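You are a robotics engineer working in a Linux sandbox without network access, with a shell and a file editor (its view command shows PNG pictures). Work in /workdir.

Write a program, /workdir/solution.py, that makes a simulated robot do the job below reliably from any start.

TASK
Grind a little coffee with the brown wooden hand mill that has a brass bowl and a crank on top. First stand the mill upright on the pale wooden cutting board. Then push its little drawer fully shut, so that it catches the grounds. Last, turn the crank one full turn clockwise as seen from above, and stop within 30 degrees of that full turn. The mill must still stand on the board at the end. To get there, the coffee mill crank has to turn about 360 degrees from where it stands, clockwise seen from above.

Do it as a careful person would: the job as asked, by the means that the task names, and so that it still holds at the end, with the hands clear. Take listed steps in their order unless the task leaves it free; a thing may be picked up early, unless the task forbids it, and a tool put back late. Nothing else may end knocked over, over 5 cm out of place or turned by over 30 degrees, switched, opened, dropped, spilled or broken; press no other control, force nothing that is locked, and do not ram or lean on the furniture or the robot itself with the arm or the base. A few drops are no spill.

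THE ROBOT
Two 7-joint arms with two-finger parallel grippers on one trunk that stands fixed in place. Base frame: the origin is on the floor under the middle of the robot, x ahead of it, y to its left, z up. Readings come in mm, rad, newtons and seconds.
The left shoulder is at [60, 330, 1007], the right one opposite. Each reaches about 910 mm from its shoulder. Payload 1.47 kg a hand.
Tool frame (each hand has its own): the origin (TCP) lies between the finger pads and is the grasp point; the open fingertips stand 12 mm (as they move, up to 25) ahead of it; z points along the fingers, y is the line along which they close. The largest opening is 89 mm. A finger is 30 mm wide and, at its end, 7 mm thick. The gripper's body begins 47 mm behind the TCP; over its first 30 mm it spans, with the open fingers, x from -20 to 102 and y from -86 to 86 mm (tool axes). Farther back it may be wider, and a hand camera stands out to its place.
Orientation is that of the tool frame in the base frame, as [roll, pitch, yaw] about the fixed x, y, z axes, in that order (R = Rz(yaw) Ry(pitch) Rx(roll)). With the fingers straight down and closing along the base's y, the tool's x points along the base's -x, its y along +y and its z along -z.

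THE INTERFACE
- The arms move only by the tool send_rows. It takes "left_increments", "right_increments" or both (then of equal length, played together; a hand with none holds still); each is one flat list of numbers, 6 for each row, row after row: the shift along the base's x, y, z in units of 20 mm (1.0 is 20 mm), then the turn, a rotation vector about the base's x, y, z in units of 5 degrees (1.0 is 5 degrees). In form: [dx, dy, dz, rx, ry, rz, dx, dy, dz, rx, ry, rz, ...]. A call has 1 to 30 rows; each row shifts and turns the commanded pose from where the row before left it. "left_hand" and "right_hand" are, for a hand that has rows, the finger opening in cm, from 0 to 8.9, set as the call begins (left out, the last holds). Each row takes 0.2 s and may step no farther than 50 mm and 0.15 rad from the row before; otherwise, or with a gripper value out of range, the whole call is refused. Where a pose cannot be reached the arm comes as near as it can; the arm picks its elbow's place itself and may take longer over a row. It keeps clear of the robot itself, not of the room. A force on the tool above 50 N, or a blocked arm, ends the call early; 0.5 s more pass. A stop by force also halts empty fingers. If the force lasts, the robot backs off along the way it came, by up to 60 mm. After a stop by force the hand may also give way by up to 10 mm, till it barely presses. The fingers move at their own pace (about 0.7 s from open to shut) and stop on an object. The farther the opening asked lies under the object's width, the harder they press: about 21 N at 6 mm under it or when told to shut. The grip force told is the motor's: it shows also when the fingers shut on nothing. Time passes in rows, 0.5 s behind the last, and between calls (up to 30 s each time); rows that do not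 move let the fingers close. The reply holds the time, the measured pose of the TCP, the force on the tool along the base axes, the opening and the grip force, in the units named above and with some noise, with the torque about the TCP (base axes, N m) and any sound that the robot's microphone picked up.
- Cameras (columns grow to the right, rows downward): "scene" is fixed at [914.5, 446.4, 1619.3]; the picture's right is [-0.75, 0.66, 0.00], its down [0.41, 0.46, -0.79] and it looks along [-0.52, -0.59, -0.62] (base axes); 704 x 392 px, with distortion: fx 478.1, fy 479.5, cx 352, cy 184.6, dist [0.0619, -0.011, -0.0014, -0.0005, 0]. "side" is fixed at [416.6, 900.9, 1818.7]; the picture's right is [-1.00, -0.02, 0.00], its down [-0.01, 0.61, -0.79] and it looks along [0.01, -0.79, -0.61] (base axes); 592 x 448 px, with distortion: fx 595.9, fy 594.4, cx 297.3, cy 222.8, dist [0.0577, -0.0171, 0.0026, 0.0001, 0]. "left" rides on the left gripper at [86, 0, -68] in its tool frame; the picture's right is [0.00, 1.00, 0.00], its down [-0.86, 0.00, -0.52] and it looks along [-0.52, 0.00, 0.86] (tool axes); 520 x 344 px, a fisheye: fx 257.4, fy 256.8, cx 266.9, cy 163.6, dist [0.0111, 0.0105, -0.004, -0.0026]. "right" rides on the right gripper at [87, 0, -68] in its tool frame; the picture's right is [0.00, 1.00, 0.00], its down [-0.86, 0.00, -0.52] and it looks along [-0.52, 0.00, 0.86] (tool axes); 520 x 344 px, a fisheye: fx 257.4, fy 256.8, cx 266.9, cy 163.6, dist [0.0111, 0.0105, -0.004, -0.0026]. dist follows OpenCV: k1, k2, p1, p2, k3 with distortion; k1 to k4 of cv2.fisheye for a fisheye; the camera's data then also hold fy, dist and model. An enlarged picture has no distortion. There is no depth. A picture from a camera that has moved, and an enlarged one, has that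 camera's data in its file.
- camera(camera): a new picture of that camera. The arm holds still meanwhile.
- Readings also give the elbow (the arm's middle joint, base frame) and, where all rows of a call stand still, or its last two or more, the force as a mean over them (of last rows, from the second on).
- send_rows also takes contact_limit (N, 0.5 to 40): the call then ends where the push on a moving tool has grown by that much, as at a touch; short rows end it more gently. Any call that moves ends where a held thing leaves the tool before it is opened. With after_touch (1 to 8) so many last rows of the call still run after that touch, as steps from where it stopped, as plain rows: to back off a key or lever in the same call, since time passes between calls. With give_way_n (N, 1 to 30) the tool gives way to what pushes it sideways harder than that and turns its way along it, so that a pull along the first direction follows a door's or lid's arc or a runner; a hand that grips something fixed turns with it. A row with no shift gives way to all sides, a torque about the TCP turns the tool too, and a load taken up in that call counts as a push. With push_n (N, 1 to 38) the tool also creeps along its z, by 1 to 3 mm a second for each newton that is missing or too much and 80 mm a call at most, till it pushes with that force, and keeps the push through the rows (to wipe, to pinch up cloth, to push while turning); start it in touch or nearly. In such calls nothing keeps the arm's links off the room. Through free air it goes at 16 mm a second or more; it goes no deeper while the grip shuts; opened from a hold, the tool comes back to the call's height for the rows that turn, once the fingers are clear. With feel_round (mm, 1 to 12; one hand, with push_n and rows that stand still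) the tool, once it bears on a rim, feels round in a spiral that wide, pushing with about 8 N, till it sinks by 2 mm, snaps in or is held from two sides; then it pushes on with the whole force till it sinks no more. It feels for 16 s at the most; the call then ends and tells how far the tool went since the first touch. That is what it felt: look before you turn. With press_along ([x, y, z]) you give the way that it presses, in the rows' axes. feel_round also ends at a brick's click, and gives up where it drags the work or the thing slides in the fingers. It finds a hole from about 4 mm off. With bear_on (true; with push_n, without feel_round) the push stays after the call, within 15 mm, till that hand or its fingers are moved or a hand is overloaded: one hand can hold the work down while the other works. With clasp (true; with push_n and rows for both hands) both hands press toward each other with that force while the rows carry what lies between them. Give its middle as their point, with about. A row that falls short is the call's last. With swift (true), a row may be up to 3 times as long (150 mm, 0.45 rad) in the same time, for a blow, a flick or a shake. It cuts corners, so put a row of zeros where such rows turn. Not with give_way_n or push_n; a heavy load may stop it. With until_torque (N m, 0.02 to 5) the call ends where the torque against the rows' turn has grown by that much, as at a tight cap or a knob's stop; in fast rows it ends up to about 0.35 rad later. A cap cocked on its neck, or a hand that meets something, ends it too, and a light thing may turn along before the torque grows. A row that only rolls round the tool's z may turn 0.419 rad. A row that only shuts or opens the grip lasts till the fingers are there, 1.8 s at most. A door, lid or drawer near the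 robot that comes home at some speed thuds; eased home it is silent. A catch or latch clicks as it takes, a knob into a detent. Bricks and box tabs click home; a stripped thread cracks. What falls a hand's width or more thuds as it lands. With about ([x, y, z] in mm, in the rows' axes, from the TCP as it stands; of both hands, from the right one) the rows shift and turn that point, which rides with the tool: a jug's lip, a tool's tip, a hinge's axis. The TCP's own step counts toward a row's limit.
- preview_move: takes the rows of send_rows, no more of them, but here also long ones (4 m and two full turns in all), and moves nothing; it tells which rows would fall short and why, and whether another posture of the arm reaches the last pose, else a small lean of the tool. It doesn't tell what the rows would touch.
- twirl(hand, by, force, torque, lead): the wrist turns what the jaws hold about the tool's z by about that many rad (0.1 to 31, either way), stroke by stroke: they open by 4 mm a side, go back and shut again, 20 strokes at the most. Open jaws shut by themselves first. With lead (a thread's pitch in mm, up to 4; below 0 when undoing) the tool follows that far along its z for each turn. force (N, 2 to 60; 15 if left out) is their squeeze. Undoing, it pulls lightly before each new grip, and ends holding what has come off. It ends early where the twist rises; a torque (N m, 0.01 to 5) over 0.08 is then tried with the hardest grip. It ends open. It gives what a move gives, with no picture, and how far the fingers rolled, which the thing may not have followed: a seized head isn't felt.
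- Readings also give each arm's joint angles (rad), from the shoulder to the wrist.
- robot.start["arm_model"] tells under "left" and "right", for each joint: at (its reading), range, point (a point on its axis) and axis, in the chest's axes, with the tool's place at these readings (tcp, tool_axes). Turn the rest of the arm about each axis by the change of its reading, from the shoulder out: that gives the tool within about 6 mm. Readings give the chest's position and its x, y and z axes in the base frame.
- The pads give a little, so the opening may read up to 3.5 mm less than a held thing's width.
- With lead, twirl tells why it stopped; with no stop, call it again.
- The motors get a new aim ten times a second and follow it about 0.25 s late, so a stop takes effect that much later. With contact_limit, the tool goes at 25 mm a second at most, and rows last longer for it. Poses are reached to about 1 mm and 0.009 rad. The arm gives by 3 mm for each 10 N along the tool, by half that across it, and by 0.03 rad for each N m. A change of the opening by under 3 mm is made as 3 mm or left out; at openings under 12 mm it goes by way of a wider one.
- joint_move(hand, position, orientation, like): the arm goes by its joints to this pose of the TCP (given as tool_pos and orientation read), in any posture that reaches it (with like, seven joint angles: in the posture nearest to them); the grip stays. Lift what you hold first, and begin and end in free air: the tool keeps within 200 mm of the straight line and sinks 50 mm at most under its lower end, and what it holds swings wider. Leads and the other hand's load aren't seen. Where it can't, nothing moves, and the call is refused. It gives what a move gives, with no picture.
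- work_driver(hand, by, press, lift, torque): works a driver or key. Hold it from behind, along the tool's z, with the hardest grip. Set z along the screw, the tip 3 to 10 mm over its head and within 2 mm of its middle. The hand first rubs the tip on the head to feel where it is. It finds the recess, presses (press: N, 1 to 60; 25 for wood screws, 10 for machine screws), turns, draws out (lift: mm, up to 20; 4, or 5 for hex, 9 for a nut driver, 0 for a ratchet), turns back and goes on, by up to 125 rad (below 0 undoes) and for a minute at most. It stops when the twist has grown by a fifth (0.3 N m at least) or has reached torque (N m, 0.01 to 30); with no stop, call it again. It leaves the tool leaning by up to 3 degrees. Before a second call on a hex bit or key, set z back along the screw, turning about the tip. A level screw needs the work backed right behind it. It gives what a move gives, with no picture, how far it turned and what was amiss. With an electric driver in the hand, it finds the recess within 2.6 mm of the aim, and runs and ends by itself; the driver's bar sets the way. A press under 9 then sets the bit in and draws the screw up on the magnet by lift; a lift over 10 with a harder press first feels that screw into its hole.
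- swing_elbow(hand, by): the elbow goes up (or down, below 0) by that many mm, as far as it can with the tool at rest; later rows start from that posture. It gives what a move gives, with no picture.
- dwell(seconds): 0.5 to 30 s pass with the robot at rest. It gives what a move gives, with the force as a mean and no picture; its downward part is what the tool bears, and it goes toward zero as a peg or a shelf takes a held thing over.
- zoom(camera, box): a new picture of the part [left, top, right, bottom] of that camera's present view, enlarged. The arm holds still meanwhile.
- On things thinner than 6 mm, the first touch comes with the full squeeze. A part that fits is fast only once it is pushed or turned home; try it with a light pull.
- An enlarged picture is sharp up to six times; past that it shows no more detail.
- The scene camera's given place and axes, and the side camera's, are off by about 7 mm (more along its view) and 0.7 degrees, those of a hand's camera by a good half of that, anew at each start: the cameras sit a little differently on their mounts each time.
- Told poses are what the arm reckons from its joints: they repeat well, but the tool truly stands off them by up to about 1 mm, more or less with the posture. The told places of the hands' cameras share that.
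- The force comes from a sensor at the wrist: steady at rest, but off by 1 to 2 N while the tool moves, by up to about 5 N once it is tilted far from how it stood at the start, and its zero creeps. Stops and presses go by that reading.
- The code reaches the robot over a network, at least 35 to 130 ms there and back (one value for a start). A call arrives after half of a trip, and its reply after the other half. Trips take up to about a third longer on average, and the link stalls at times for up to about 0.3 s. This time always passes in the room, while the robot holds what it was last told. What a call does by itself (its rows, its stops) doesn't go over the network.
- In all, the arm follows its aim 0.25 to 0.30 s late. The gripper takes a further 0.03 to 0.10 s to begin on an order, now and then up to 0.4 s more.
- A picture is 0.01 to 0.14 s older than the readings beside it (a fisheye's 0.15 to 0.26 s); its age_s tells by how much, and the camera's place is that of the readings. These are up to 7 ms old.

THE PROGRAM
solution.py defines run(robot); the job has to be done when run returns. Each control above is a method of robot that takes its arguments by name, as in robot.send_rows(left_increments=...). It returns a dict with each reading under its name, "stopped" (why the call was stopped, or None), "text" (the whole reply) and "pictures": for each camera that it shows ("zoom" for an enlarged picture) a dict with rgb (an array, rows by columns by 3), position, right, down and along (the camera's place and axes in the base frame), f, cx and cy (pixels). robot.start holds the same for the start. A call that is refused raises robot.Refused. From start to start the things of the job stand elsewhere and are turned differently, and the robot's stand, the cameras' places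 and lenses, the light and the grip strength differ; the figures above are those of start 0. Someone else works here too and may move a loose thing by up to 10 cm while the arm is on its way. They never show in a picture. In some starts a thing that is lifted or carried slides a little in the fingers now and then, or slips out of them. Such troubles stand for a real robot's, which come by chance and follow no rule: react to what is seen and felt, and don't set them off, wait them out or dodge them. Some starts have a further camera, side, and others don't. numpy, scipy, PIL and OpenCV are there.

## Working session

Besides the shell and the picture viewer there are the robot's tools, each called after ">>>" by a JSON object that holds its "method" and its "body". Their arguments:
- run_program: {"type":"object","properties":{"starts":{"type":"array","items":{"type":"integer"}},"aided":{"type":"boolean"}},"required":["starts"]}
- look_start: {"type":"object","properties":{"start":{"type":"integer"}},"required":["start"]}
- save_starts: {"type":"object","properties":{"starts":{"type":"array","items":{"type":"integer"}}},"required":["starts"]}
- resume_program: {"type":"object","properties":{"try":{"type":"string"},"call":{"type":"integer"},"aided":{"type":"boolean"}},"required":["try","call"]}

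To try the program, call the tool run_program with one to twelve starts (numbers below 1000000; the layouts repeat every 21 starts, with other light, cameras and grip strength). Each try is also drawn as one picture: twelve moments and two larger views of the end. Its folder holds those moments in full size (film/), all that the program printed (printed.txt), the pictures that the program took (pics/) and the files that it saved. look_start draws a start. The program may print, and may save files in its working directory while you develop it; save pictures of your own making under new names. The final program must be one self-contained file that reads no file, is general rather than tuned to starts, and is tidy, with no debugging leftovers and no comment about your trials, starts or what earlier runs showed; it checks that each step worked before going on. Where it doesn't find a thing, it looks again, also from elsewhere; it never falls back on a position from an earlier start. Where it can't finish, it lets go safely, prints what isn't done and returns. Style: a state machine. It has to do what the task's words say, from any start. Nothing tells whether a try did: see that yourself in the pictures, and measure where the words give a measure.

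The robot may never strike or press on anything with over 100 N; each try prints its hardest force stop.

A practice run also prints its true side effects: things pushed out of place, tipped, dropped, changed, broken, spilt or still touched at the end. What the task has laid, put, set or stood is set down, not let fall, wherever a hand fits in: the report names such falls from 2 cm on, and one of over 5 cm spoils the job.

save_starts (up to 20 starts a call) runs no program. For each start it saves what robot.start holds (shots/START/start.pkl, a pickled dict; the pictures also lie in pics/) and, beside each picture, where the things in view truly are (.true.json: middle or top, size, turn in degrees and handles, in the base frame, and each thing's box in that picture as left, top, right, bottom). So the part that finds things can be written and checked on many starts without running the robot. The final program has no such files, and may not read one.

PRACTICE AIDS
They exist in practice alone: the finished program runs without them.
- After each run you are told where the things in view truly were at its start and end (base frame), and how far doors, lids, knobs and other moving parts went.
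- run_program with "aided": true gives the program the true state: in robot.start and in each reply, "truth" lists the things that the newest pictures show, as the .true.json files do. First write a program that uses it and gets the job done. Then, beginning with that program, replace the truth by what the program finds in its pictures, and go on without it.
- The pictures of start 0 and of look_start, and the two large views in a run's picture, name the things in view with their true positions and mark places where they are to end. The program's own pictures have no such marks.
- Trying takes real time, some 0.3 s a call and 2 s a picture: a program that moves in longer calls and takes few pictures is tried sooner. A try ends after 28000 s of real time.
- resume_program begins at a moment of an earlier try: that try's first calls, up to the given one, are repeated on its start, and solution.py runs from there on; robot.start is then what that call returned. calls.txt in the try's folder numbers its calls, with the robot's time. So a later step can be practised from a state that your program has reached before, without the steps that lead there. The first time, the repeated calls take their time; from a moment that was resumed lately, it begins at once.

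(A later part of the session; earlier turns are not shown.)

View /workdir/v/a.png

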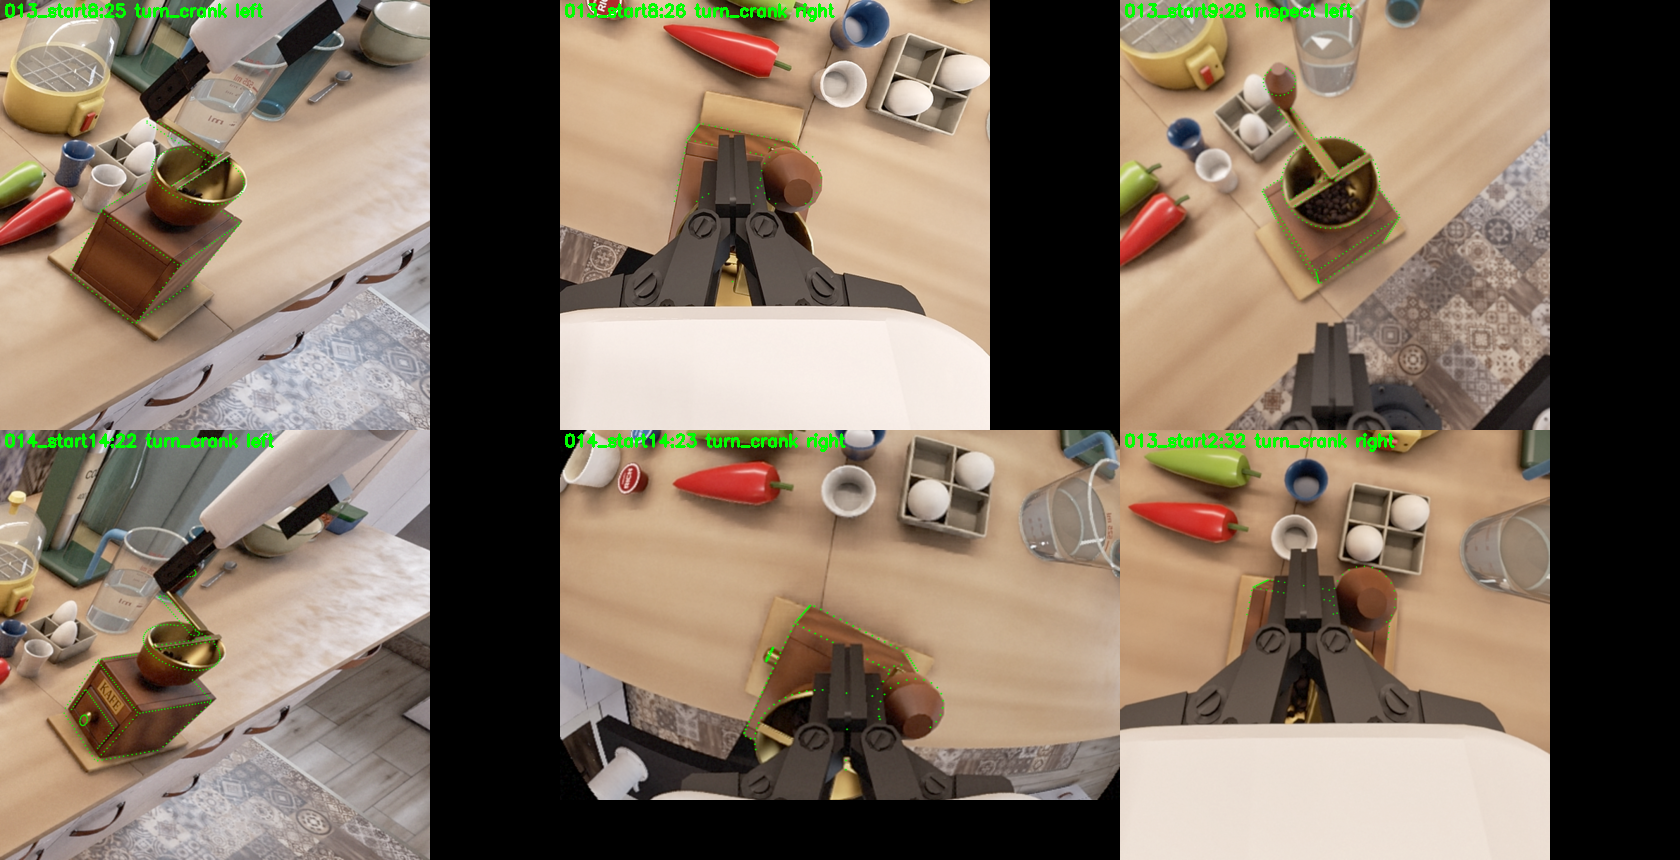

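```bash
cd /workdir; ls; cat src/a_base.py
```

```text
__pycache__
build.sh
c7.pkl
cache7.py
col.py
dbg.py
exp1.py
exp2.py
exp3.py
exp4.py
exp5.py
exp6.py
geo.py
k1.py
last.sh
lg.sh
lib.py
mont.py
pics
runs
shots
sl.py
solution.py
src
src_v1
start0
t0.py
t1.py
t2.py
t3.py
t4.py
t5.py
t6.py
t7.py
t8.py
tab.py
tv.py
v
"""Stand the hand mill on the cutting board, shut its drawer and turn its crank once, clockwise.

Lengths are in mm, angles in rad, forces in N. The mill's own frame has its origin in the middle
of its foot, z up, and the drawer opening along -y.
"""
from collections import Counter
from dataclasses import dataclass, replace
from enum import Enum, auto
from itertools import product

import cv2
import numpy as np
from scipy import ndimage
from scipy.spatial.transform import Rotation

UP = np.array([0.0, 0.0, 1.0])
DEG = np.pi / 180
HANDS = ("left", "right")
OTHER = {"left": "right", "right": "left"}
SIDE = {"left": 1, "right": -1}

WORKTOP_Z = 935.0
BOARD_HALF = np.array([65.0, 100.0])
BOARD_THICKNESS = 9.0

BOX_HALF, BOX_TOP = 60.0, 95.0
DRAWER_HALF, DRAWER_BOTTOM, DRAWER_TOP, DRAWER_WALL, DRAWER_TRAVEL = 46.5, 13.0, 55.0, 4.0, 70.0
PULL_RADIUS, PULL_LENGTH, PULL_Z = 8.0, 15.0, 34.5
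RIM_RADIUS, RIM_Z, BOWL_SLOPE = 50.0, 145.0, 15.5 * DEG
BOWL_PROFILE = ((95.0, 18.0), (104.0, 30.0), (113.0, 41.0), (129.0, 45.5), (145.0, 50.0))
BAR_HALF, BAR_TOP = 4.0, 149.0
CRANK_RADIUS, CRANK_HALF, CRANK_TOP = 78.0, 6.0, 165.0
KNOB_PROFILE = ((165.0, 5.0), (184.0, 12.5), (197.0, 14.0), (210.0, 5.0))

FULL_OPENING, SHUT_TIP = 89.0, 24.5
DRAWER_SHUT = 2.0


# ---------------------------------------------------------------- geometry

def unit(v):
    v = np.asarray(v, float)
    return v / np.linalg.norm(v, axis=-1, keepdims=True)


def wrap(angle):
    return (angle + np.pi) % (2 * np.pi) - np.pi


def heading(angle):
    """Level unit vector(s) at this angle from the x axis."""
    return np.stack([np.cos(angle), np.sin(angle), np.zeros_like(angle)], -1)


def ramp(value, low, high):
    return np.clip((value - low) / (high - low), 0.0, 1.0)


def make_pose(position=(0, 0, 0), axes=np.eye(3)):
    pose = np.eye(4)
    pose[:3, :3], pose[:3, 3] = axes, position
    return pose


def turn(rotation_vector):
    return Rotation.from_rotvec(rotation_vector).as_matrix()


def level_pose(position, yaw):
    return make_pose(position, turn(UP * yaw))


def shifted(pose, offset):
    return make_pose(pose[:3, 3] + offset, pose[:3, :3])


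def apply(pose, points):
    return points @ pose[:3, :3].T + pose[:3, 3]


def apply_each(poses, points):
    """The points as carried by each of a stack of poses."""
    return points @ poses[..., :3, :3].swapaxes(-1, -2) + poses[..., None, :3, 3]


def unapply(pose, points):
    return (points - pose[:3, 3]) @ pose[:3, :3]


def difference(start, end):
    """Shift and rotation vector, in base axes, that lead from one pose to the other."""
    return end[:3, 3] - start[:3, 3], Rotation.from_matrix(end[:3, :3] @ start[:3, :3].T).as_rotvec()


def subdivide(poses, step, turn_step):
    """The poses after the first, with more in between so that no step is longer than given."""
    result = []
    for start, end in zip(poses, poses[1:]):
        shift, twist = difference(start, end)
        count = int(np.ceil(max(np.linalg.norm(shift) / step, np.linalg.norm(twist) / turn_step, 1e-6)))
        result += [make_pose(start[:3, 3] + shift * s, turn(twist * s) @ start[:3, :3])
                   for s in np.arange(1, count + 1) / count]
    return result


def tool_axes(azimuth, tilt, roll=0.0):
    """Fingers tilted from straight down toward the azimuth; at roll 0 the camera is on top."""
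    ahead = heading(azimuth)
    z = ahead * np.sin(tilt) - UP * np.cos(tilt)
    x = ahead * np.cos(tilt) + UP * np.sin(tilt)
    return np.column_stack([x, np.cross(z, x), z]) @ turn(UP * roll)


@dataclass
class Block:
    """A cuboid between two corners, given in the frame of a pose."""
    pose: np.ndarray
    low: tuple
    high: tuple

    def distance(self, points):
        local = unapply(self.pose, points)
        gaps = np.moveaxis(np.maximum(self.low - local, local - self.high), -1, 0).copy()
        return np.sqrt(np.sum(np.maximum(gaps, 0) ** 2, axis=0)) + np.minimum(gaps.max(0), 0)

    def hides(self, points, eye):
        local = unapply(self.pose, points)
        ray = unapply(self.pose, eye) - local + 1e-9
        a, b = (np.add(self.low, 0.6) - local) / ray, (np.add(self.high, -0.6) - local) / ray
        return np.maximum(np.minimum(a, b).max(-1), 0) < np.minimum(np.maximum(a, b).min(-1), 1)

    def points(self, count=2):
        """A grid through the block; by default its corners."""
        return apply(self.pose, np.array(list(product(*np.linspace(self.low, self.high, count).T))))


@dataclass
class Round:
    """A body of revolution about the z axis of a pose, given as (height, radius) pairs."""
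    pose: np.ndarray
    profile: tuple

    def distance(self, points):
        local = unapply(self.pose, points)
        heights, radii = np.transpose(self.profile)
        across = np.hypot(local[..., 0], local[..., 1]) - np.interp(local[..., 2], heights, radii)
        along = np.maximum(heights[0] - local[..., 2], local[..., 2] - heights[-1])
        return np.hypot(np.maximum(across, 0), np.maximum(along, 0)) + np.minimum(np.maximum(across, along), 0)

    def hides(self, points, eye):
        local = unapply(self.pose, points)
        ray = unapply(self.pose, eye) - local + 1e-9
        hidden = np.zeros(points.shape[:-1], bool)
        for height, radius in self.profile:
            share = (height - 0.5 - local[..., 2]) / ray[..., 2]
            crossing = local[..., :2] + ray[..., :2] * share[..., None]
            hidden |= (share > 0) & (np.linalg.norm(crossing, axis=-1) < radius)
        return hidden


def finger_blocks(pose, opening):
    """The two fingers; they move forward as they close."""
    tip = np.interp(opening, (0, 30, 60, FULL_OPENING), (SHUT_TIP, 23.0, 19.0, 11.5))
    near = opening / 2
    return [Block(pose, (-15, near, tip - 42), (15, near + 7.5, tip)),
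            Block(pose, (-15, -near - 7.5, tip - 42), (15, -near, tip))]


def palm_blocks(pose, opening):
    """Finger links, gripper body, the box on its back, camera bracket and camera."""
    near = opening / 2
    return [Block(pose, (-16, near, -40), (16, near + 26, -16)),
            Block(pose, (-16, -near - 26, -40), (16, -near, -16)),
            Block(pose, (-16, -near - 44, -75), (16, near + 44, -40)),
            Block(pose, (-30, -52, -140), (30, 52, -50)),
            Block(pose, (-58, -20, -135), (-30, 20, -80)),
            Block(pose, (30, -8, -125), (80, 8, -80)),
            Block(pose, (72, -18, -100), (112, 18, -58)),
            Block(pose, (-45, -45, -260), (45, 45, -140))]


HAND_POINTS = np.concatenate([block.points(3) for blocks in (finger_blocks, palm_blocks)
                              for block in blocks(np.eye(4), 0.0)])


def hidden_by(solids, points, eye):
    hidden = np.zeros(points.shape[:-1], bool)
    for solid in solids:
        hidden |= solid.hides(points, eye)
    return hidden


def distance_to(solids, points):
    return np.min([solid.distance(points) for solid in solids], axis=0)


def outline(*corners, closed=False, spacing=5.0):
    """Samples along a polyline: for each, a point and a second one a millimetre farther on."""
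    corners = np.array(corners + corners[:1] if closed else corners, float)
    samples = []
    for a, b in zip(corners, corners[1:]):
        count = max(1, round(np.linalg.norm(b - a) / spacing))
        points = a + np.outer((np.arange(count) + 0.5) / count, b - a)
        samples.append(np.stack([points, points + unit(b - a)], 1))
    return np.concatenate(samples)


def circle(centre, radius, count, u=(1, 0, 0), v=(0, 1, 0)):
    angles = np.arange(count)[:, None] * 2 * np.pi / count + [0, 1 / radius]
    return centre + radius * (np.cos(angles)[..., None] * u + np.sin(angles)[..., None] * v)


def rectangle(x0, x1, y0, y1, z, spacing=5.0):
    return outline((x0, y0, z), (x1, y0, z), (x1, y1, z), (x0, y1, z), closed=True, spacing=spacing)


def box_edges():
    h = BOX_HALF
    uprights = [outline((x, y, 4), (x, y, BOX_TOP), spacing=7) for x in (-h, h) for y in (-h, h)]
    return np.concatenate([rectangle(-h, h, -h, h, BOX_TOP), rectangle(-h, h, -h, h, 0, 8), *uprights])


def drawer_edges():
    w, y = DRAWER_HALF, -BOX_HALF
    front = outline((w, y, DRAWER_BOTTOM), (w, y, DRAWER_TOP), (-w, y, DRAWER_TOP), (-w, y, DRAWER_BOTTOM))
    sides = [outline((x, y, z), (x, y + DRAWER_TRAVEL, z)) for x in (-w, w) for z in (DRAWER_BOTTOM, DRAWER_TOP)]
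    pull = circle((0, y - PULL_LENGTH + 1, PULL_Z), PULL_RADIUS, 20, v=(0, 0, 1))
    inner = outline((DRAWER_WALL - w, y + DRAWER_WALL, DRAWER_TOP), (w - DRAWER_WALL, y + DRAWER_WALL, DRAWER_TOP))
    return np.concatenate([front, inner, pull, *sides])


def crank_edges():
    height, radius = KNOB_PROFILE[2]
    return np.concatenate([rectangle(-7, CRANK_RADIUS + 7, -CRANK_HALF, CRANK_HALF, CRANK_TOP - 1),
                           circle((CRANK_RADIUS, 0, height), radius, 24)])


BAR_EDGES = np.concatenate([outline((x, -48, BAR_TOP), (x, 48, BAR_TOP), spacing=7) for x in (-BAR_HALF, BAR_HALF)])
RIM_EDGES = circle((0, 0, RIM_Z), RIM_RADIUS, 64)
BOWL_POINTS = np.concatenate([circle((0, 0, height), radius, 32)[:, 0] for height, radius in BOWL_PROFILE[1:]])
BOX_EDGES, DRAWER_EDGES, CRANK_EDGES = box_edges(), drawer_edges(), crank_edges()
BODY_EDGES = np.concatenate([BOX_EDGES, RIM_EDGES, BAR_EDGES])


@dataclass
class Mill:
    pose: np.ndarray
    drawer: float   # how far it stands out
    crank: float    # its angle in the mill's frame, anticlockwise from x

    @property
    def foot(self):
        return self.pose[:3, 3]

    @property
    def yaw(self):
        return np.arctan2(self.pose[1, 0], self.pose[0, 0])

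    @property
    def tilt(self):
        return np.arccos(min(1.0, self.pose[2, 2]))

    @property
    def drawer_pose(self):
        return self.pose @ make_pose((0, -self.drawer, 0))

    @property
    def crank_pose(self):
        return self.pose @ level_pose((0, 0, 0), self.crank)

    def changed(self, by):
        """The mill after a shift (3), a rotation about its foot (3), a drawer slide and a crank turn."""
        return Mill(make_pose(self.foot + by[:3], turn(by[3:6]) @ self.pose[:3, :3]),
                    self.drawer + by[6], self.crank + by[7])

    def edges(self):
        return np.concatenate([apply(self.pose, BODY_EDGES), apply(self.drawer_pose, DRAWER_EDGES),
                               apply(self.crank_pose, CRANK_EDGES)])

    def parts(self):
        h = BOX_HALF
        return {
            "box": Block(self.pose, (-h, -h, 0), (h, h, BOX_TOP)),
            "drawer": Block(self.drawer_pose, (-DRAWER_HALF, -h, DRAWER_BOTTOM), (DRAWER_HALF, 20, DRAWER_TOP)),
            "pull": Block(self.drawer_pose, (-6, -h - PULL_LENGTH + 2, PULL_Z - 6), (6, -h, PULL_Z + 6)),
            "bowl": Round(self.pose, BOWL_PROFILE),
            "bar": Block(self.pose, (-BAR_HALF, -RIM_RADIUS, RIM_Z), (BAR_HALF, RIM_RADIUS, BAR_TOP)),
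            "arm": Block(self.crank_pose, (-7, -CRANK_HALF, CRANK_TOP - 5), (CRANK_RADIUS + 7, CRANK_HALF, CRANK_TOP - 1)),
            "knob": Round(self.crank_pose @ make_pose((CRANK_RADIUS, 0, 0)), KNOB_PROFILE),
        }

    def solids(self, but=()):
        return [solid for name, solid in self.parts().items() if name not in but]

    def knob(self):
        """Points on the crank's knob."""
        heights = np.linspace(KNOB_PROFILE[0][0], KNOB_PROFILE[-1][0], 8)
        radii = np.interp(heights, *np.transpose(KNOB_PROFILE))
        rings = [circle((CRANK_RADIUS, 0, z), radius, 16)[:, 0] for z, radius in zip(heights, radii)]
        return apply(self.crank_pose, np.concatenate(rings))

    def hull(self, but=()):
        """Points on the parts that a hand could run into."""
        parts = {"box": apply(self.pose, BOX_EDGES[::2, 0]), "bowl": apply(self.pose, BOWL_POINTS),
                 "bar": apply(self.pose, BAR_EDGES[:, 0]), "drawer": apply(self.drawer_pose, DRAWER_EDGES[::3, 0]),
                 "arm": apply(self.crank_pose, CRANK_EDGES[::2, 0]), "knob": self.knob()[::3]}
        return np.concatenate([points for name, points in parts.items() if name not in but])

    def footprint(self):
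        """Points round the box and the open drawer, in the mill's frame."""
        h = BOX_HALF
        return np.concatenate([rectangle(-h, h, -h, h, 0, 12)[:, 0],
                               rectangle(-DRAWER_HALF, DRAWER_HALF, -h - self.drawer - 8, -h, 0, 12)[:, 0]])


@dataclass
class Board:
    pose: np.ndarray    # the middle of its top

    @property
    def middle(self):
        return self.pose[:3, 3]

    @property
    def yaw(self):
        return np.arctan2(self.pose[1, 0], self.pose[0, 0])

    def changed(self, by):
        return Board(level_pose(self.middle + [by[0], by[1], 0], self.yaw + by[2]))

    def edges(self, eye):
        """Its outline as seen from the eye, anticlockwise: lower edges on the sides that show."""
        x, y = BOARD_HALF
        samples = rectangle(-x, x, -y, y, 0)
        outward = np.cross(samples[:, 1] - samples[:, 0], UP)
        shows = np.sum((unapply(self.pose, eye) - samples[:, 0]) * outward, axis=1) > 0
        samples[shows, :, 2] -= BOARD_THICKNESS
        return apply(self.pose, samples)

    def solid(self):
        return Block(self.pose, (*-BOARD_HALF, -BOARD_THICKNESS), (*BOARD_HALF, 0))

    def gap(self, points):
        """How far the points lie beside the board, seen from above (below 0: over it)."""
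        return (np.abs(unapply(self.pose, points)[..., :2]) - BOARD_HALF).max(-1)

    def overhang(self, mill):
        """How far the corners of the mill's foot stand out over the board's edge (below 0: inside)."""
        corners = apply(mill.pose, BOX_HALF * np.array([[1, 1, 0], [1, -1, 0], [-1, 1, 0], [-1, -1, 0]]))
        return float(self.gap(corners).max())
```

```bash
cd /workdir; cat src/b_vision.py
```

```text
# ---------------------------------------------------------------- vision

MAP_STEP = 3.0
MAP_X = np.arange(440.0, 960.0, MAP_STEP)
MAP_Y = np.arange(-560.0, 560.0, MAP_STEP)
MAP_POINTS = np.stack([*np.meshgrid(MAP_X, MAP_Y, indexing="ij"), np.zeros((len(MAP_X), len(MAP_Y)))], -1)

# The silhouette of the open finger on the tool's +y side, as its own camera sees it.
FINGER_EDGES = np.concatenate([
    outline((-15.0, 44.5, -24), (-15.0, 44.5, 8), spacing=2),
    outline((-12, 44.5, 10.5), (12, 44.5, 10.5), spacing=2),
    outline((15, 46.5, 11.0), (15, 50.5, 11.0), spacing=0.7),
    outline((15, 51.5, 9), (15, 51.5, -2), spacing=2),
    outline((15, 52.5, -9), (15, 52.5, -26), spacing=2)])
FINGER_EDGES = np.concatenate([FINGER_EDGES, FINGER_EDGES[:, ::-1] * [1, -1, 1]])

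# How far a fit may move the mill: shift (3), rotation (3), drawer and crank.
STANDING = (8, 8, 0.3, 1e-4, 1e-4, 0.1, 6, 0.15)
ASKEW = (8, 8, 6, 0.07, 0.07, 0.1, 6, 0.15)
GOOD_FIT = 0.5


class View:
    """A picture, as log brightness, redness and yellowness, with its camera."""

    def __init__(self, picture, tool, mount=np.zeros(6), robot_parts=(), worktop=None):
        self.picture, self.tool, self.robot_parts = picture, tool, robot_parts
        self.given = make_pose(picture["position"], np.column_stack([picture[k] for k in ("right", "down", "along")]))
        self.pose = self.camera(mount)
        self.eye = self.pose[:3, 3]
        log = np.log(cv2.GaussianBlur(picture["rgb"].astype(np.float32), (0, 0), 0.7) + 8)
        red = log[..., 0] - log[..., 1]
        self.colour = np.dstack([log[..., 1], red, log[..., 1] - log[..., 2] - 1.3 * red]).astype(np.float32)
        self.worktop = self.worktop_colour() if worktop is None else worktop

    def camera(self, mount):
        """The camera's pose, if it sits off its given place by this shift and rotation."""
        return self.given @ make_pose(mount[:3], turn(mount[3:]))

    def project(self, points, pose=None):
        p = self.picture
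        x, y, z = np.moveaxis(unapply(self.pose if pose is None else pose, points), -1, 0)
        k = p.get("dist")
        if p.get("model") == "fisheye":
            radius = np.hypot(x, y) + 1e-9
            angle = np.minimum(np.arctan2(radius, z), 1.5)
            scale = angle * np.polyval([k[3], k[2], k[1], k[0], 1], angle ** 2) / radius
            x, y = x * scale, y * scale
        else:
            x, y = x / np.maximum(z, 1), y / np.maximum(z, 1)
            if k is not None:
                r2 = np.minimum(x * x + y * y, 2.0)
                scale = np.polyval([k[4], k[1], k[0], 1], r2)
                x, y = (x * scale + 2 * k[2] * x * y + k[3] * (r2 + 2 * x * x),
                        y * scale + 2 * k[3] * x * y + k[2] * (r2 + 2 * y * y))
        return np.stack([p["cx"] + p["f"] * x, p["cy"] + p.get("fy", p["f"]) * y], -1)

    def sample(self, pixels):
        flat = pixels.reshape(len(pixels), -1, 2).astype(np.float32)
        values = cv2.remap(self.colour, flat, None, cv2.INTER_LINEAR, borderMode=cv2.BORDER_REPLICATE)
        return values.reshape(*pixels.shape[:-1], 3)

    def in_frame(self, pixels):
        height, width = self.colour.shape[:2]
        inside = ((pixels > 2) & (pixels < [width - 3, height - 3])).all(-1)
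        if self.picture.get("model") == "fisheye":
            inside &= np.linalg.norm(pixels - [width / 2, height / 2], axis=-1) < 0.52 * width
        return inside

    def shows(self, points, solids=()):
        return self.in_frame(self.project(points)) & ~hidden_by([*self.robot_parts, *solids], points, self.eye)

    def level(self, z, solids=()):
        """The picture laid on the map's grid at this height, and where on it the camera sees."""
        points = MAP_POINTS + UP * z
        return self.sample(self.project(points)), self.shows(points, solids)

    def worktop_colour(self):
        """The commonest colour among the bright and warm things at the worktop's height."""
        colour, seen = self.level(WORKTOP_Z)
        colour = colour[seen & (MAP_POINTS[..., 0] > 600) & (MAP_POINTS[..., 0] < 820)]
        if len(colour) < 200:
            colour = self.colour.reshape(-1, 3)
        colour = colour[colour[:, 0] > np.percentile(colour[:, 0], 85) - 0.5]
        warmth = colour[:, 2] + 2.3 * colour[:, 1]
        colour = colour[warmth > np.percentile(warmth, 85) - 0.3]
        middle = np.median(colour, axis=0)
        return np.median(colour[colour[:, 2] < middle[2] + 0.04], axis=0)


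def any_edge(gradient):
    return np.linalg.norm(gradient * [1.0, 1.5, 1.0], axis=-1)


def dark_inside(gradient):
    return np.maximum(-gradient[..., 0], 0)


def yellow_inside(gradient):
    return np.maximum(-6 * gradient[..., 2], 0)


def edge_profiles(view, pixels, reach, measure):
    """Edge strength across each outline sample, up to reach pixels to either side."""
    along = unit(pixels[:, 1] - pixels[:, 0] + 1e-9)
    normal = np.column_stack([-along[:, 1], along[:, 0]])
    offsets = np.arange(-reach - 1, reach + 1.1, 0.5)
    across = pixels[:, None, 0] + offsets[:, None] * normal[:, None]
    colour = np.mean([view.sample(across + side * along[:, None]) for side in (-1.5, 0, 1.5)], axis=0)
    return normal, offsets[2:-2], measure(colour[:, 4:] - colour[:, :-4])


def fit_outlines(views, project, visible, spread, measure, reaches):
    """Move a model until its outline lies on the edges in the pictures.

    project(view, change) gives the outline samples in pixels, visible(view, change) tells which of
    them count, and spread is how far each parameter may be expected to change. The search across
    the outline narrows by reaches (mm). Returns the change, and the share of samples on an edge.
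    """
    spread = np.asarray(spread, float)
    change = np.zeros(len(spread))
    support = 0.0
    for reach in reaches:
        slopes, misses, weights = [], [], []
        for view in views:
            chosen = visible(view, change)
            if chosen.sum() < 5:
                continue
            pixels = project(view, change)[chosen]
            zoom = np.percentile(np.linalg.norm(pixels[:, 1] - pixels[:, 0], axis=1), 80)
            width = max(reach * zoom, 1.5)
            normal, offsets, strength = edge_profiles(view, pixels, np.ceil(2 * width), measure)
            before, middle, after = strength[:, :-2], strength[:, 1:-1], strength[:, 2:]
            merit = np.where((middle >= before) & (middle > after), np.sqrt(np.minimum(middle, 0.6)), 0)
            merit *= (middle > 0.06) * np.exp(-0.5 * (offsets[1:-1] / width) ** 2)
            pick = (np.arange(len(pixels)), merit.argmax(1))
            bend = np.minimum(before[pick] - 2 * middle[pick] + after[pick], -1e-6)
            miss = offsets[1:-1][pick[1]] + 0.25 * np.clip((before[pick] - after[pick]) / bend, -1, 1)
            noise = max(0.7, 0.6 * zoom, 0.002 * view.picture["f"])
            slope = [np.sum((project(view, change + step)[chosen, 0] - pixels[:, 0]) * normal, axis=1) * 1e3
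                     for step in np.diag(spread) * 1e-3]
            slopes.append(np.transpose(slope) / noise)
            misses.append(miss / noise)
            weights.append(np.minimum(middle[pick] / 0.3, 1) * (merit[pick] > 0))
        if not slopes:
            return change, 0.0
        slope, miss, weight = np.concatenate(slopes), np.concatenate(misses), np.concatenate(weights)
        step = np.zeros(len(spread))
        for tolerance in np.linspace(max(reach, 1.0), 1.0, 5):
            trust = 0.15 * weight / (1 + ((miss - slope @ step) / tolerance) ** 2)
            step = np.linalg.solve(slope.T @ (slope * trust[:, None]) + np.eye(len(spread)),
                                   slope.T @ (trust * miss) - change / spread)
        change = change + step * spread
        support = float(np.mean((weight > 0.4) & (np.abs(miss - slope @ step) < 1.5)))
    return change, support


def calibrate_mount(views):
    """How a hand's camera sits off its given place, from where it sees the open fingers."""
    def fingers(view, mount):
        return view.project(apply(view.tool, FINGER_EDGES), view.camera(mount))

    def contrast(shift):
        strengths = [edge_profiles(view, fingers(view, np.r_[shift, 0, 0, 0]), 2, dark_inside)[2] for view in views]
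        return sum(np.minimum(strength.max(1), 0.5).mean() for strength in strengths)

    start = np.r_[max(product(np.arange(-9, 9.1, 1.5), np.arange(-9, 9.1, 1.5), np.arange(-12, 12.1, 3)),
                      key=contrast), 0, 0, 0]
    change, support = fit_outlines(views, lambda view, by: fingers(view, start + by),
                                   lambda view, by: np.ones(len(FINGER_EDGES), bool),
                                   [3, 3, 4, 0.003, 0.003, 0.005], dark_inside, (2, 1.5, 1, 1))
    return start + change, support


def fit_mill(views, mill, spread, reaches=(7, 5, 3.5, 2.5, 1.5, 1.5)):
    def visible(view, by):
        moved = mill.changed(by)
        return view.shows(moved.edges()[:, 0], moved.solids())

    change, support = fit_outlines(views, lambda view, by: view.project(mill.changed(by).edges()),
                                   visible, spread, any_edge, reaches)
    return mill.changed(change), support


def fit_board(views, board, solids):
    def visible(view, by):
        points = board.changed(by).edges(view.eye)[:, 0]
        clear = view.shows(points, solids)
        for aside in heading(np.arange(4) * np.pi / 2) * 5:
            clear &= view.shows(points + aside, solids)
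        return clear

    change, support = fit_outlines(views, lambda view, by: view.project(board.changed(by).edges(view.eye)),
                                   visible, [15, 15, 0.2], yellow_inside, (6, 4, 2.5, 2))
    return board.changed(change), support


def stencil(yaw, x_half, y_low, y_high, size=135):
    """A turned rectangle on a patch of the map's grid."""
    ticks = np.arange(-size, size + 1, MAP_STEP)
    x, y = np.meshgrid(ticks, ticks, indexing="ij")
    u, v = x * np.cos(yaw) + y * np.sin(yaw), y * np.cos(yaw) - x * np.sin(yaw)
    return ((np.abs(u) <= x_half) & (v >= y_low) & (v <= y_high)).astype(np.float32)


def mean_under(grid, patch):
    return cv2.filter2D(grid.astype(float), -1, patch / patch.sum(), borderType=cv2.BORDER_CONSTANT)


def peak(score):
    i, j = np.unravel_index(score.argmax(), score.shape)
    return float(score[i, j]), MAP_X[i], MAP_Y[j]


def wood_likeness(colour):
    return ramp(colour[..., 1], 0.07, 0.18) * ramp(colour[..., 1], 1.1, 0.8) * ramp(colour[..., 0], -0.2, -0.5)


def brass_likeness(colour):
    return ramp(colour[..., 2], 0.12, 0.3) * ramp(colour[..., 1], -0.25, -0.1)


def mill_likeness(colour):
    return np.maximum.reduce([wood_likeness(colour), brass_likeness(colour), ramp(colour[..., 0], -1.2, -1.7)])


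def filled_with_mill(views, heights):
    """On the map: +1 where the mill may fill all these heights, -1 where a camera sees it doesn't."""
    total, count = 0.0, 1e-6
    for view in views:
        levels = [view.level(z) for z in heights]
        likeness = np.min([np.where(seen, mill_likeness(colour - view.worktop), 1) for colour, seen in levels], axis=0)
        weight = np.mean([seen for _, seen in levels], axis=0) * (2 - likeness)
        total, count = total + weight * (2 * likeness - 1), count + weight
    return total / np.maximum(count, 1)


def outline_strength(views, samples, solids, reach=2):
    """Mean edge strength along these samples, where the pictures show them."""
    strengths = [np.zeros(3)]
    for view in views:
        shown = view.shows(samples[:, 0], solids)
        if shown.any():
            strengths.append(edge_profiles(view, view.project(samples[shown]), reach, any_edge)[2].max(1))
    return float(np.minimum(np.concatenate(strengths), 0.5).mean())


def share_like(views, points, likeness, solids=()):
    """How much these points have a colour (0 to 1), over the pictures that show them."""
    values = [likeness(view.sample(view.project(points)) - view.worktop)[view.shows(points, solids)] for view in views]
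    return np.concatenate(values).sum() / max(sum(map(len, values)), len(points))


def find_crank(views, mill):
    """The crank's angle at which a brass arm and a wooden knob show best."""
    arm = np.array([[x, 0, CRANK_TOP] for x in range(15, 70, 5)])
    knob = circle((CRANK_RADIUS, 0, KNOB_PROFILE[2][0]), 8, 12)[:, 0]

    def merit(angle):
        pose = replace(mill, crank=angle).crank_pose
        return (4 * outline_strength(views, apply(pose, CRANK_EDGES), (), 1)
                + share_like(views, apply(pose, arm), brass_likeness)
                + share_like(views, apply(pose, knob), wood_likeness))

    return max(np.arange(-180, 180, 3) * DEG, key=merit)


def find_drawer(views, mill):
    """How well the pictures show the drawer on this side of the mill, and how far out it stands."""
    ticks = np.arange(-240, 241, 5.0)
    ground = mill.foot + np.array(list(product(ticks, ticks, [0.0])))
    body = mill.solids(but=("drawer", "pull"))
    backdrops = [ground[view.shows(ground, body)] for view in views]
    votes = [2 * mill_likeness(view.sample(view.project(points)) - view.worktop) - 1
             for view, points in zip(views, backdrops)]
    pull = np.array(list(product((-4, 0, 4), -BOX_HALF - np.array([4, 8, 12]), [PULL_Z + 3])))
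    label = np.array(list(product(range(-24, 25, 8), [-BOX_HALF], (62, 68, 74))))

    def merit(travel):
        moved = replace(mill, drawer=travel)
        drawer = moved.parts()["drawer"]
        covered = [vote[drawer.hides(points, view.eye)].sum() for view, points, vote in zip(views, backdrops, votes)]
        return (np.mean(covered) / 200
                + 4 * outline_strength(views, apply(moved.drawer_pose, DRAWER_EDGES), moved.solids(), 1)
                + share_like(views, apply(moved.drawer_pose, pull), brass_likeness, moved.solids(but=("pull",))))

    best, travel = max((merit(travel), travel) for travel in np.arange(0, DRAWER_TRAVEL, 3.0))
    bar = 4 * outline_strength(views, apply(mill.pose, BAR_EDGES), (), 1)
    return best + bar + share_like(views, apply(mill.pose, label), brass_likeness, body), travel


def rim_places(views, foot_z, count=3):
    """The likeliest places of the mill: a ring at the rim's height, with a dark body under it."""
    ticks = np.arange(-60, 61, MAP_STEP)
    offset = ticks[:, None] + 1j * ticks + 1e-6
    ring = np.exp(-0.5 * ((np.abs(offset) - RIM_RADIUS) / 2.5) ** 2)
    ring = ring / ring.sum() * (offset / np.abs(offset)) ** 2
    score = 0.5 * mean_under(filled_with_mill(views, foot_z + np.array([12, 50, 88, 140])), np.abs(offset) < 45)
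    for view in views:
        colour, seen = view.level(foot_z + RIM_Z)
        slope = np.gradient(colour, axis=0) + 1j * np.gradient(colour, axis=1)
        across = seen * (slope ** 2).sum(-1) / ((np.abs(slope) ** 2).sum(-1) + 0.01)
        score += (cv2.filter2D(across.real, -1, ring.real) + cv2.filter2D(across.imag, -1, ring.imag)) / len(views)
    places = []
    for _ in range(count):
        _, x, y = peak(score)
        places.append(np.array([x, y, foot_z]))
        score[np.hypot(MAP_POINTS[..., 0] - x, MAP_POINTS[..., 1] - y) < 15] = -np.inf
    return places


def mill_at(views, foot, former=None):
    """The mill that best explains the pictures if it stands at about this place."""
    def body_merit(yaw):
        mill = Mill(level_pose(foot, yaw), 0.0, 0.0)
        return outline_strength(views, apply(mill.pose, BODY_EDGES), mill.solids(but=("drawer", "pull", "arm", "knob")))

    yaw = max(np.arange(0, 90, 4) * DEG, key=body_merit)
    crank = find_crank(views, Mill(level_pose(foot, 0.0), 0.0, 0.0))
    sides = [Mill(level_pose(foot, side), 0.0, wrap(crank - side) if former is None else former.crank)
             for side in yaw + np.arange(4) * np.pi / 2]
    drawers = [find_drawer(views, side) for side in sides]
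    familiar = [0 if former is None else np.cos(side.yaw - former.yaw) for side in sides]
    best = np.argmax([merit for merit, _ in drawers] + 0.5 * np.array(familiar))
    return fit_mill(views, replace(sides[best], drawer=drawers[best][1]), STANDING)


def refine_mill(views, mill, board):
    """Fit a mill whose place is roughly known, resting on the board, on the worktop or on both."""
    spread = STANDING
    if board.gap(mill.foot) < -10:
        height = board.middle[2]
    elif board.gap(apply(mill.pose, BOX_EDGES[:, 0])).min() > 0:
        height = WORKTOP_Z
    else:
        height, spread = WORKTOP_Z + BOARD_THICKNESS / 2, ASKEW
    mill, _ = fit_mill(views, replace(mill, pose=level_pose((*mill.foot[:2], height), mill.yaw)), spread)
    if any(view.shows(mill.knob()).mean() > 0.5 for view in views):
        mill = replace(mill, crank=find_crank(views, mill))
    pull = apply(mill.drawer_pose, np.array([[0, -BOX_HALF - PULL_LENGTH, PULL_Z + PULL_RADIUS]]))
    if any(view.shows(pull, mill.solids()).all() for view in views):
        mill = replace(mill, drawer=find_drawer(views, mill)[1])
    return fit_mill(views, mill, spread, (3, 2, 1.5, 1.5))


def confirm_mill(views, mill):
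    """The mill, fitted anew, if the pictures show it about where it is thought to be; else None."""
    mill, support = fit_mill(views, mill, STANDING)
    return mill if support > GOOD_FIT else None


def find_held_mill(views, mill, tool):
    """The mill as it hangs from the fingers, about which it may have tipped; or None."""
    pinch = apply(tool, UP * 10)
    sag = np.cross(UP, unit((mill.foot - pinch) * [1, 1, 0]))
    tips = [make_pose(pinch, turn(sag * angle * DEG)) @ make_pose(-pinch) for angle in (0, 4, 8)]
    fits = [fit_mill(views, replace(mill, pose=tip @ mill.pose), ASKEW) for tip in tips]
    mill, support = max(fits, key=lambda fit: fit[1])
    return mill if support > GOOD_FIT else None


def find_mill(views, board, former=None):
    """The standing mill, or None. It is looked for where it was, and wherever a rim shows."""
    places = rim_places(views, WORKTOP_Z if former is None else former.foot[2])
    fits = [] if former is None else [refine_mill(views, former, board)]
    for place in places:
        if fits and fits[0][1] > GOOD_FIT and np.linalg.norm((place - fits[0][0].foot)[:2]) < 8:
            break
        fits.append(refine_mill(views, mill_at(views, place, former)[0], board))
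        fits.sort(key=lambda fit: -fit[1])
        if fits[0][1] > GOOD_FIT:
            break
    return fits[0][0] if fits[0][1] > GOOD_FIT else None


def search_board(views, solids):
    """Search the worktop for a rectangle of the board's size that is yellower than its surroundings."""
    total, count = 0.0, 0.0
    for view in views:
        colour, seen = view.level(WORKTOP_Z + BOARD_THICKNESS, solids)
        colour -= view.worktop
        pale_wood = (colour[..., 0] > -0.9) & (np.abs(colour[..., 1]) < 0.2) & (colour[..., 2] < 0.35)
        total, count = total + seen * pale_wood * (2 * ramp(colour[..., 2], 0.02, 0.11) - 1), count + seen
    yellow = total / np.maximum(count, 1)
    x, y = BOARD_HALF
    places = []
    for yaw in np.arange(0, 180, 4) * DEG:
        inside = stencil(yaw, x - 2, 2 - y, y - 2, 150)
        around = stencil(yaw, x + 22, -y - 22, y + 22, 150) - stencil(yaw, x + 3, -y - 3, y + 3, 150)
        places.append((*peak(mean_under(yellow, inside) - 0.6 * mean_under(yellow, around)), yaw))
    _, x, y, yaw = max(places)
    return fit_board(views, Board(level_pose((x, y, WORKTOP_Z + BOARD_THICKNESS), yaw)), solids)


def find_board(views, solids, former=None):
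    """The board, or None. If it still lies where it did, the former finding is kept."""
    if former is not None:
        board, support = fit_board(views, former, solids)
        if support > 0.7:
            shift, twist = difference(former.pose, board.pose)
            return board if np.linalg.norm(shift) + 100 * abs(twist[2]) > 6 else former
    board, support = search_board(views, solids)
    return board if support > GOOD_FIT else None


class Worktop:
    """The free strip between the worktop's front edge and the other things on it."""

    def __init__(self, views, mill, board):
        bare, covered = False, False
        for view in views:
            colour, seen = view.level(WORKTOP_Z, [*mill.solids(), board.solid()])
            seen = ndimage.binary_erosion(seen, iterations=9, border_value=1)
            colour = cv2.medianBlur(colour - view.worktop, 3)
            like = ((colour[..., 0] > -1.0) & (np.abs(colour[..., 1] - 0.04) < 0.13) & (np.abs(colour[..., 2]) < 0.14)
                    & (any_edge(np.gradient(colour, axis=0)) < 0.1))
            bare, covered = bare | (seen & like), covered | (seen & ~like)
        share = bare.sum(1) / np.maximum((bare | covered).sum(1), 1)
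        first = np.argmax(ndimage.minimum_filter1d(share, 15, origin=-7) > 0.75)
        self.edge = min(MAP_X[first], mill.foot[0], board.middle[0])
        covered[:first + 6] = False
        taken = np.logical_or.accumulate(ndimage.binary_opening(covered, np.ones((2, 4))), axis=0)
        usual_depth = int(np.median((~taken).sum(0)))
        taken[usual_depth:] |= ~bare[usual_depth:]
        self.room = ndimage.distance_transform_edt(~taken) * MAP_STEP

    def clearance(self, points):
        cells = (points[..., :2] - [MAP_X[0], MAP_Y[0]]) / MAP_STEP
        return ndimage.map_coordinates(self.room, np.moveaxis(cells, -1, 0), order=1, mode="nearest")
```

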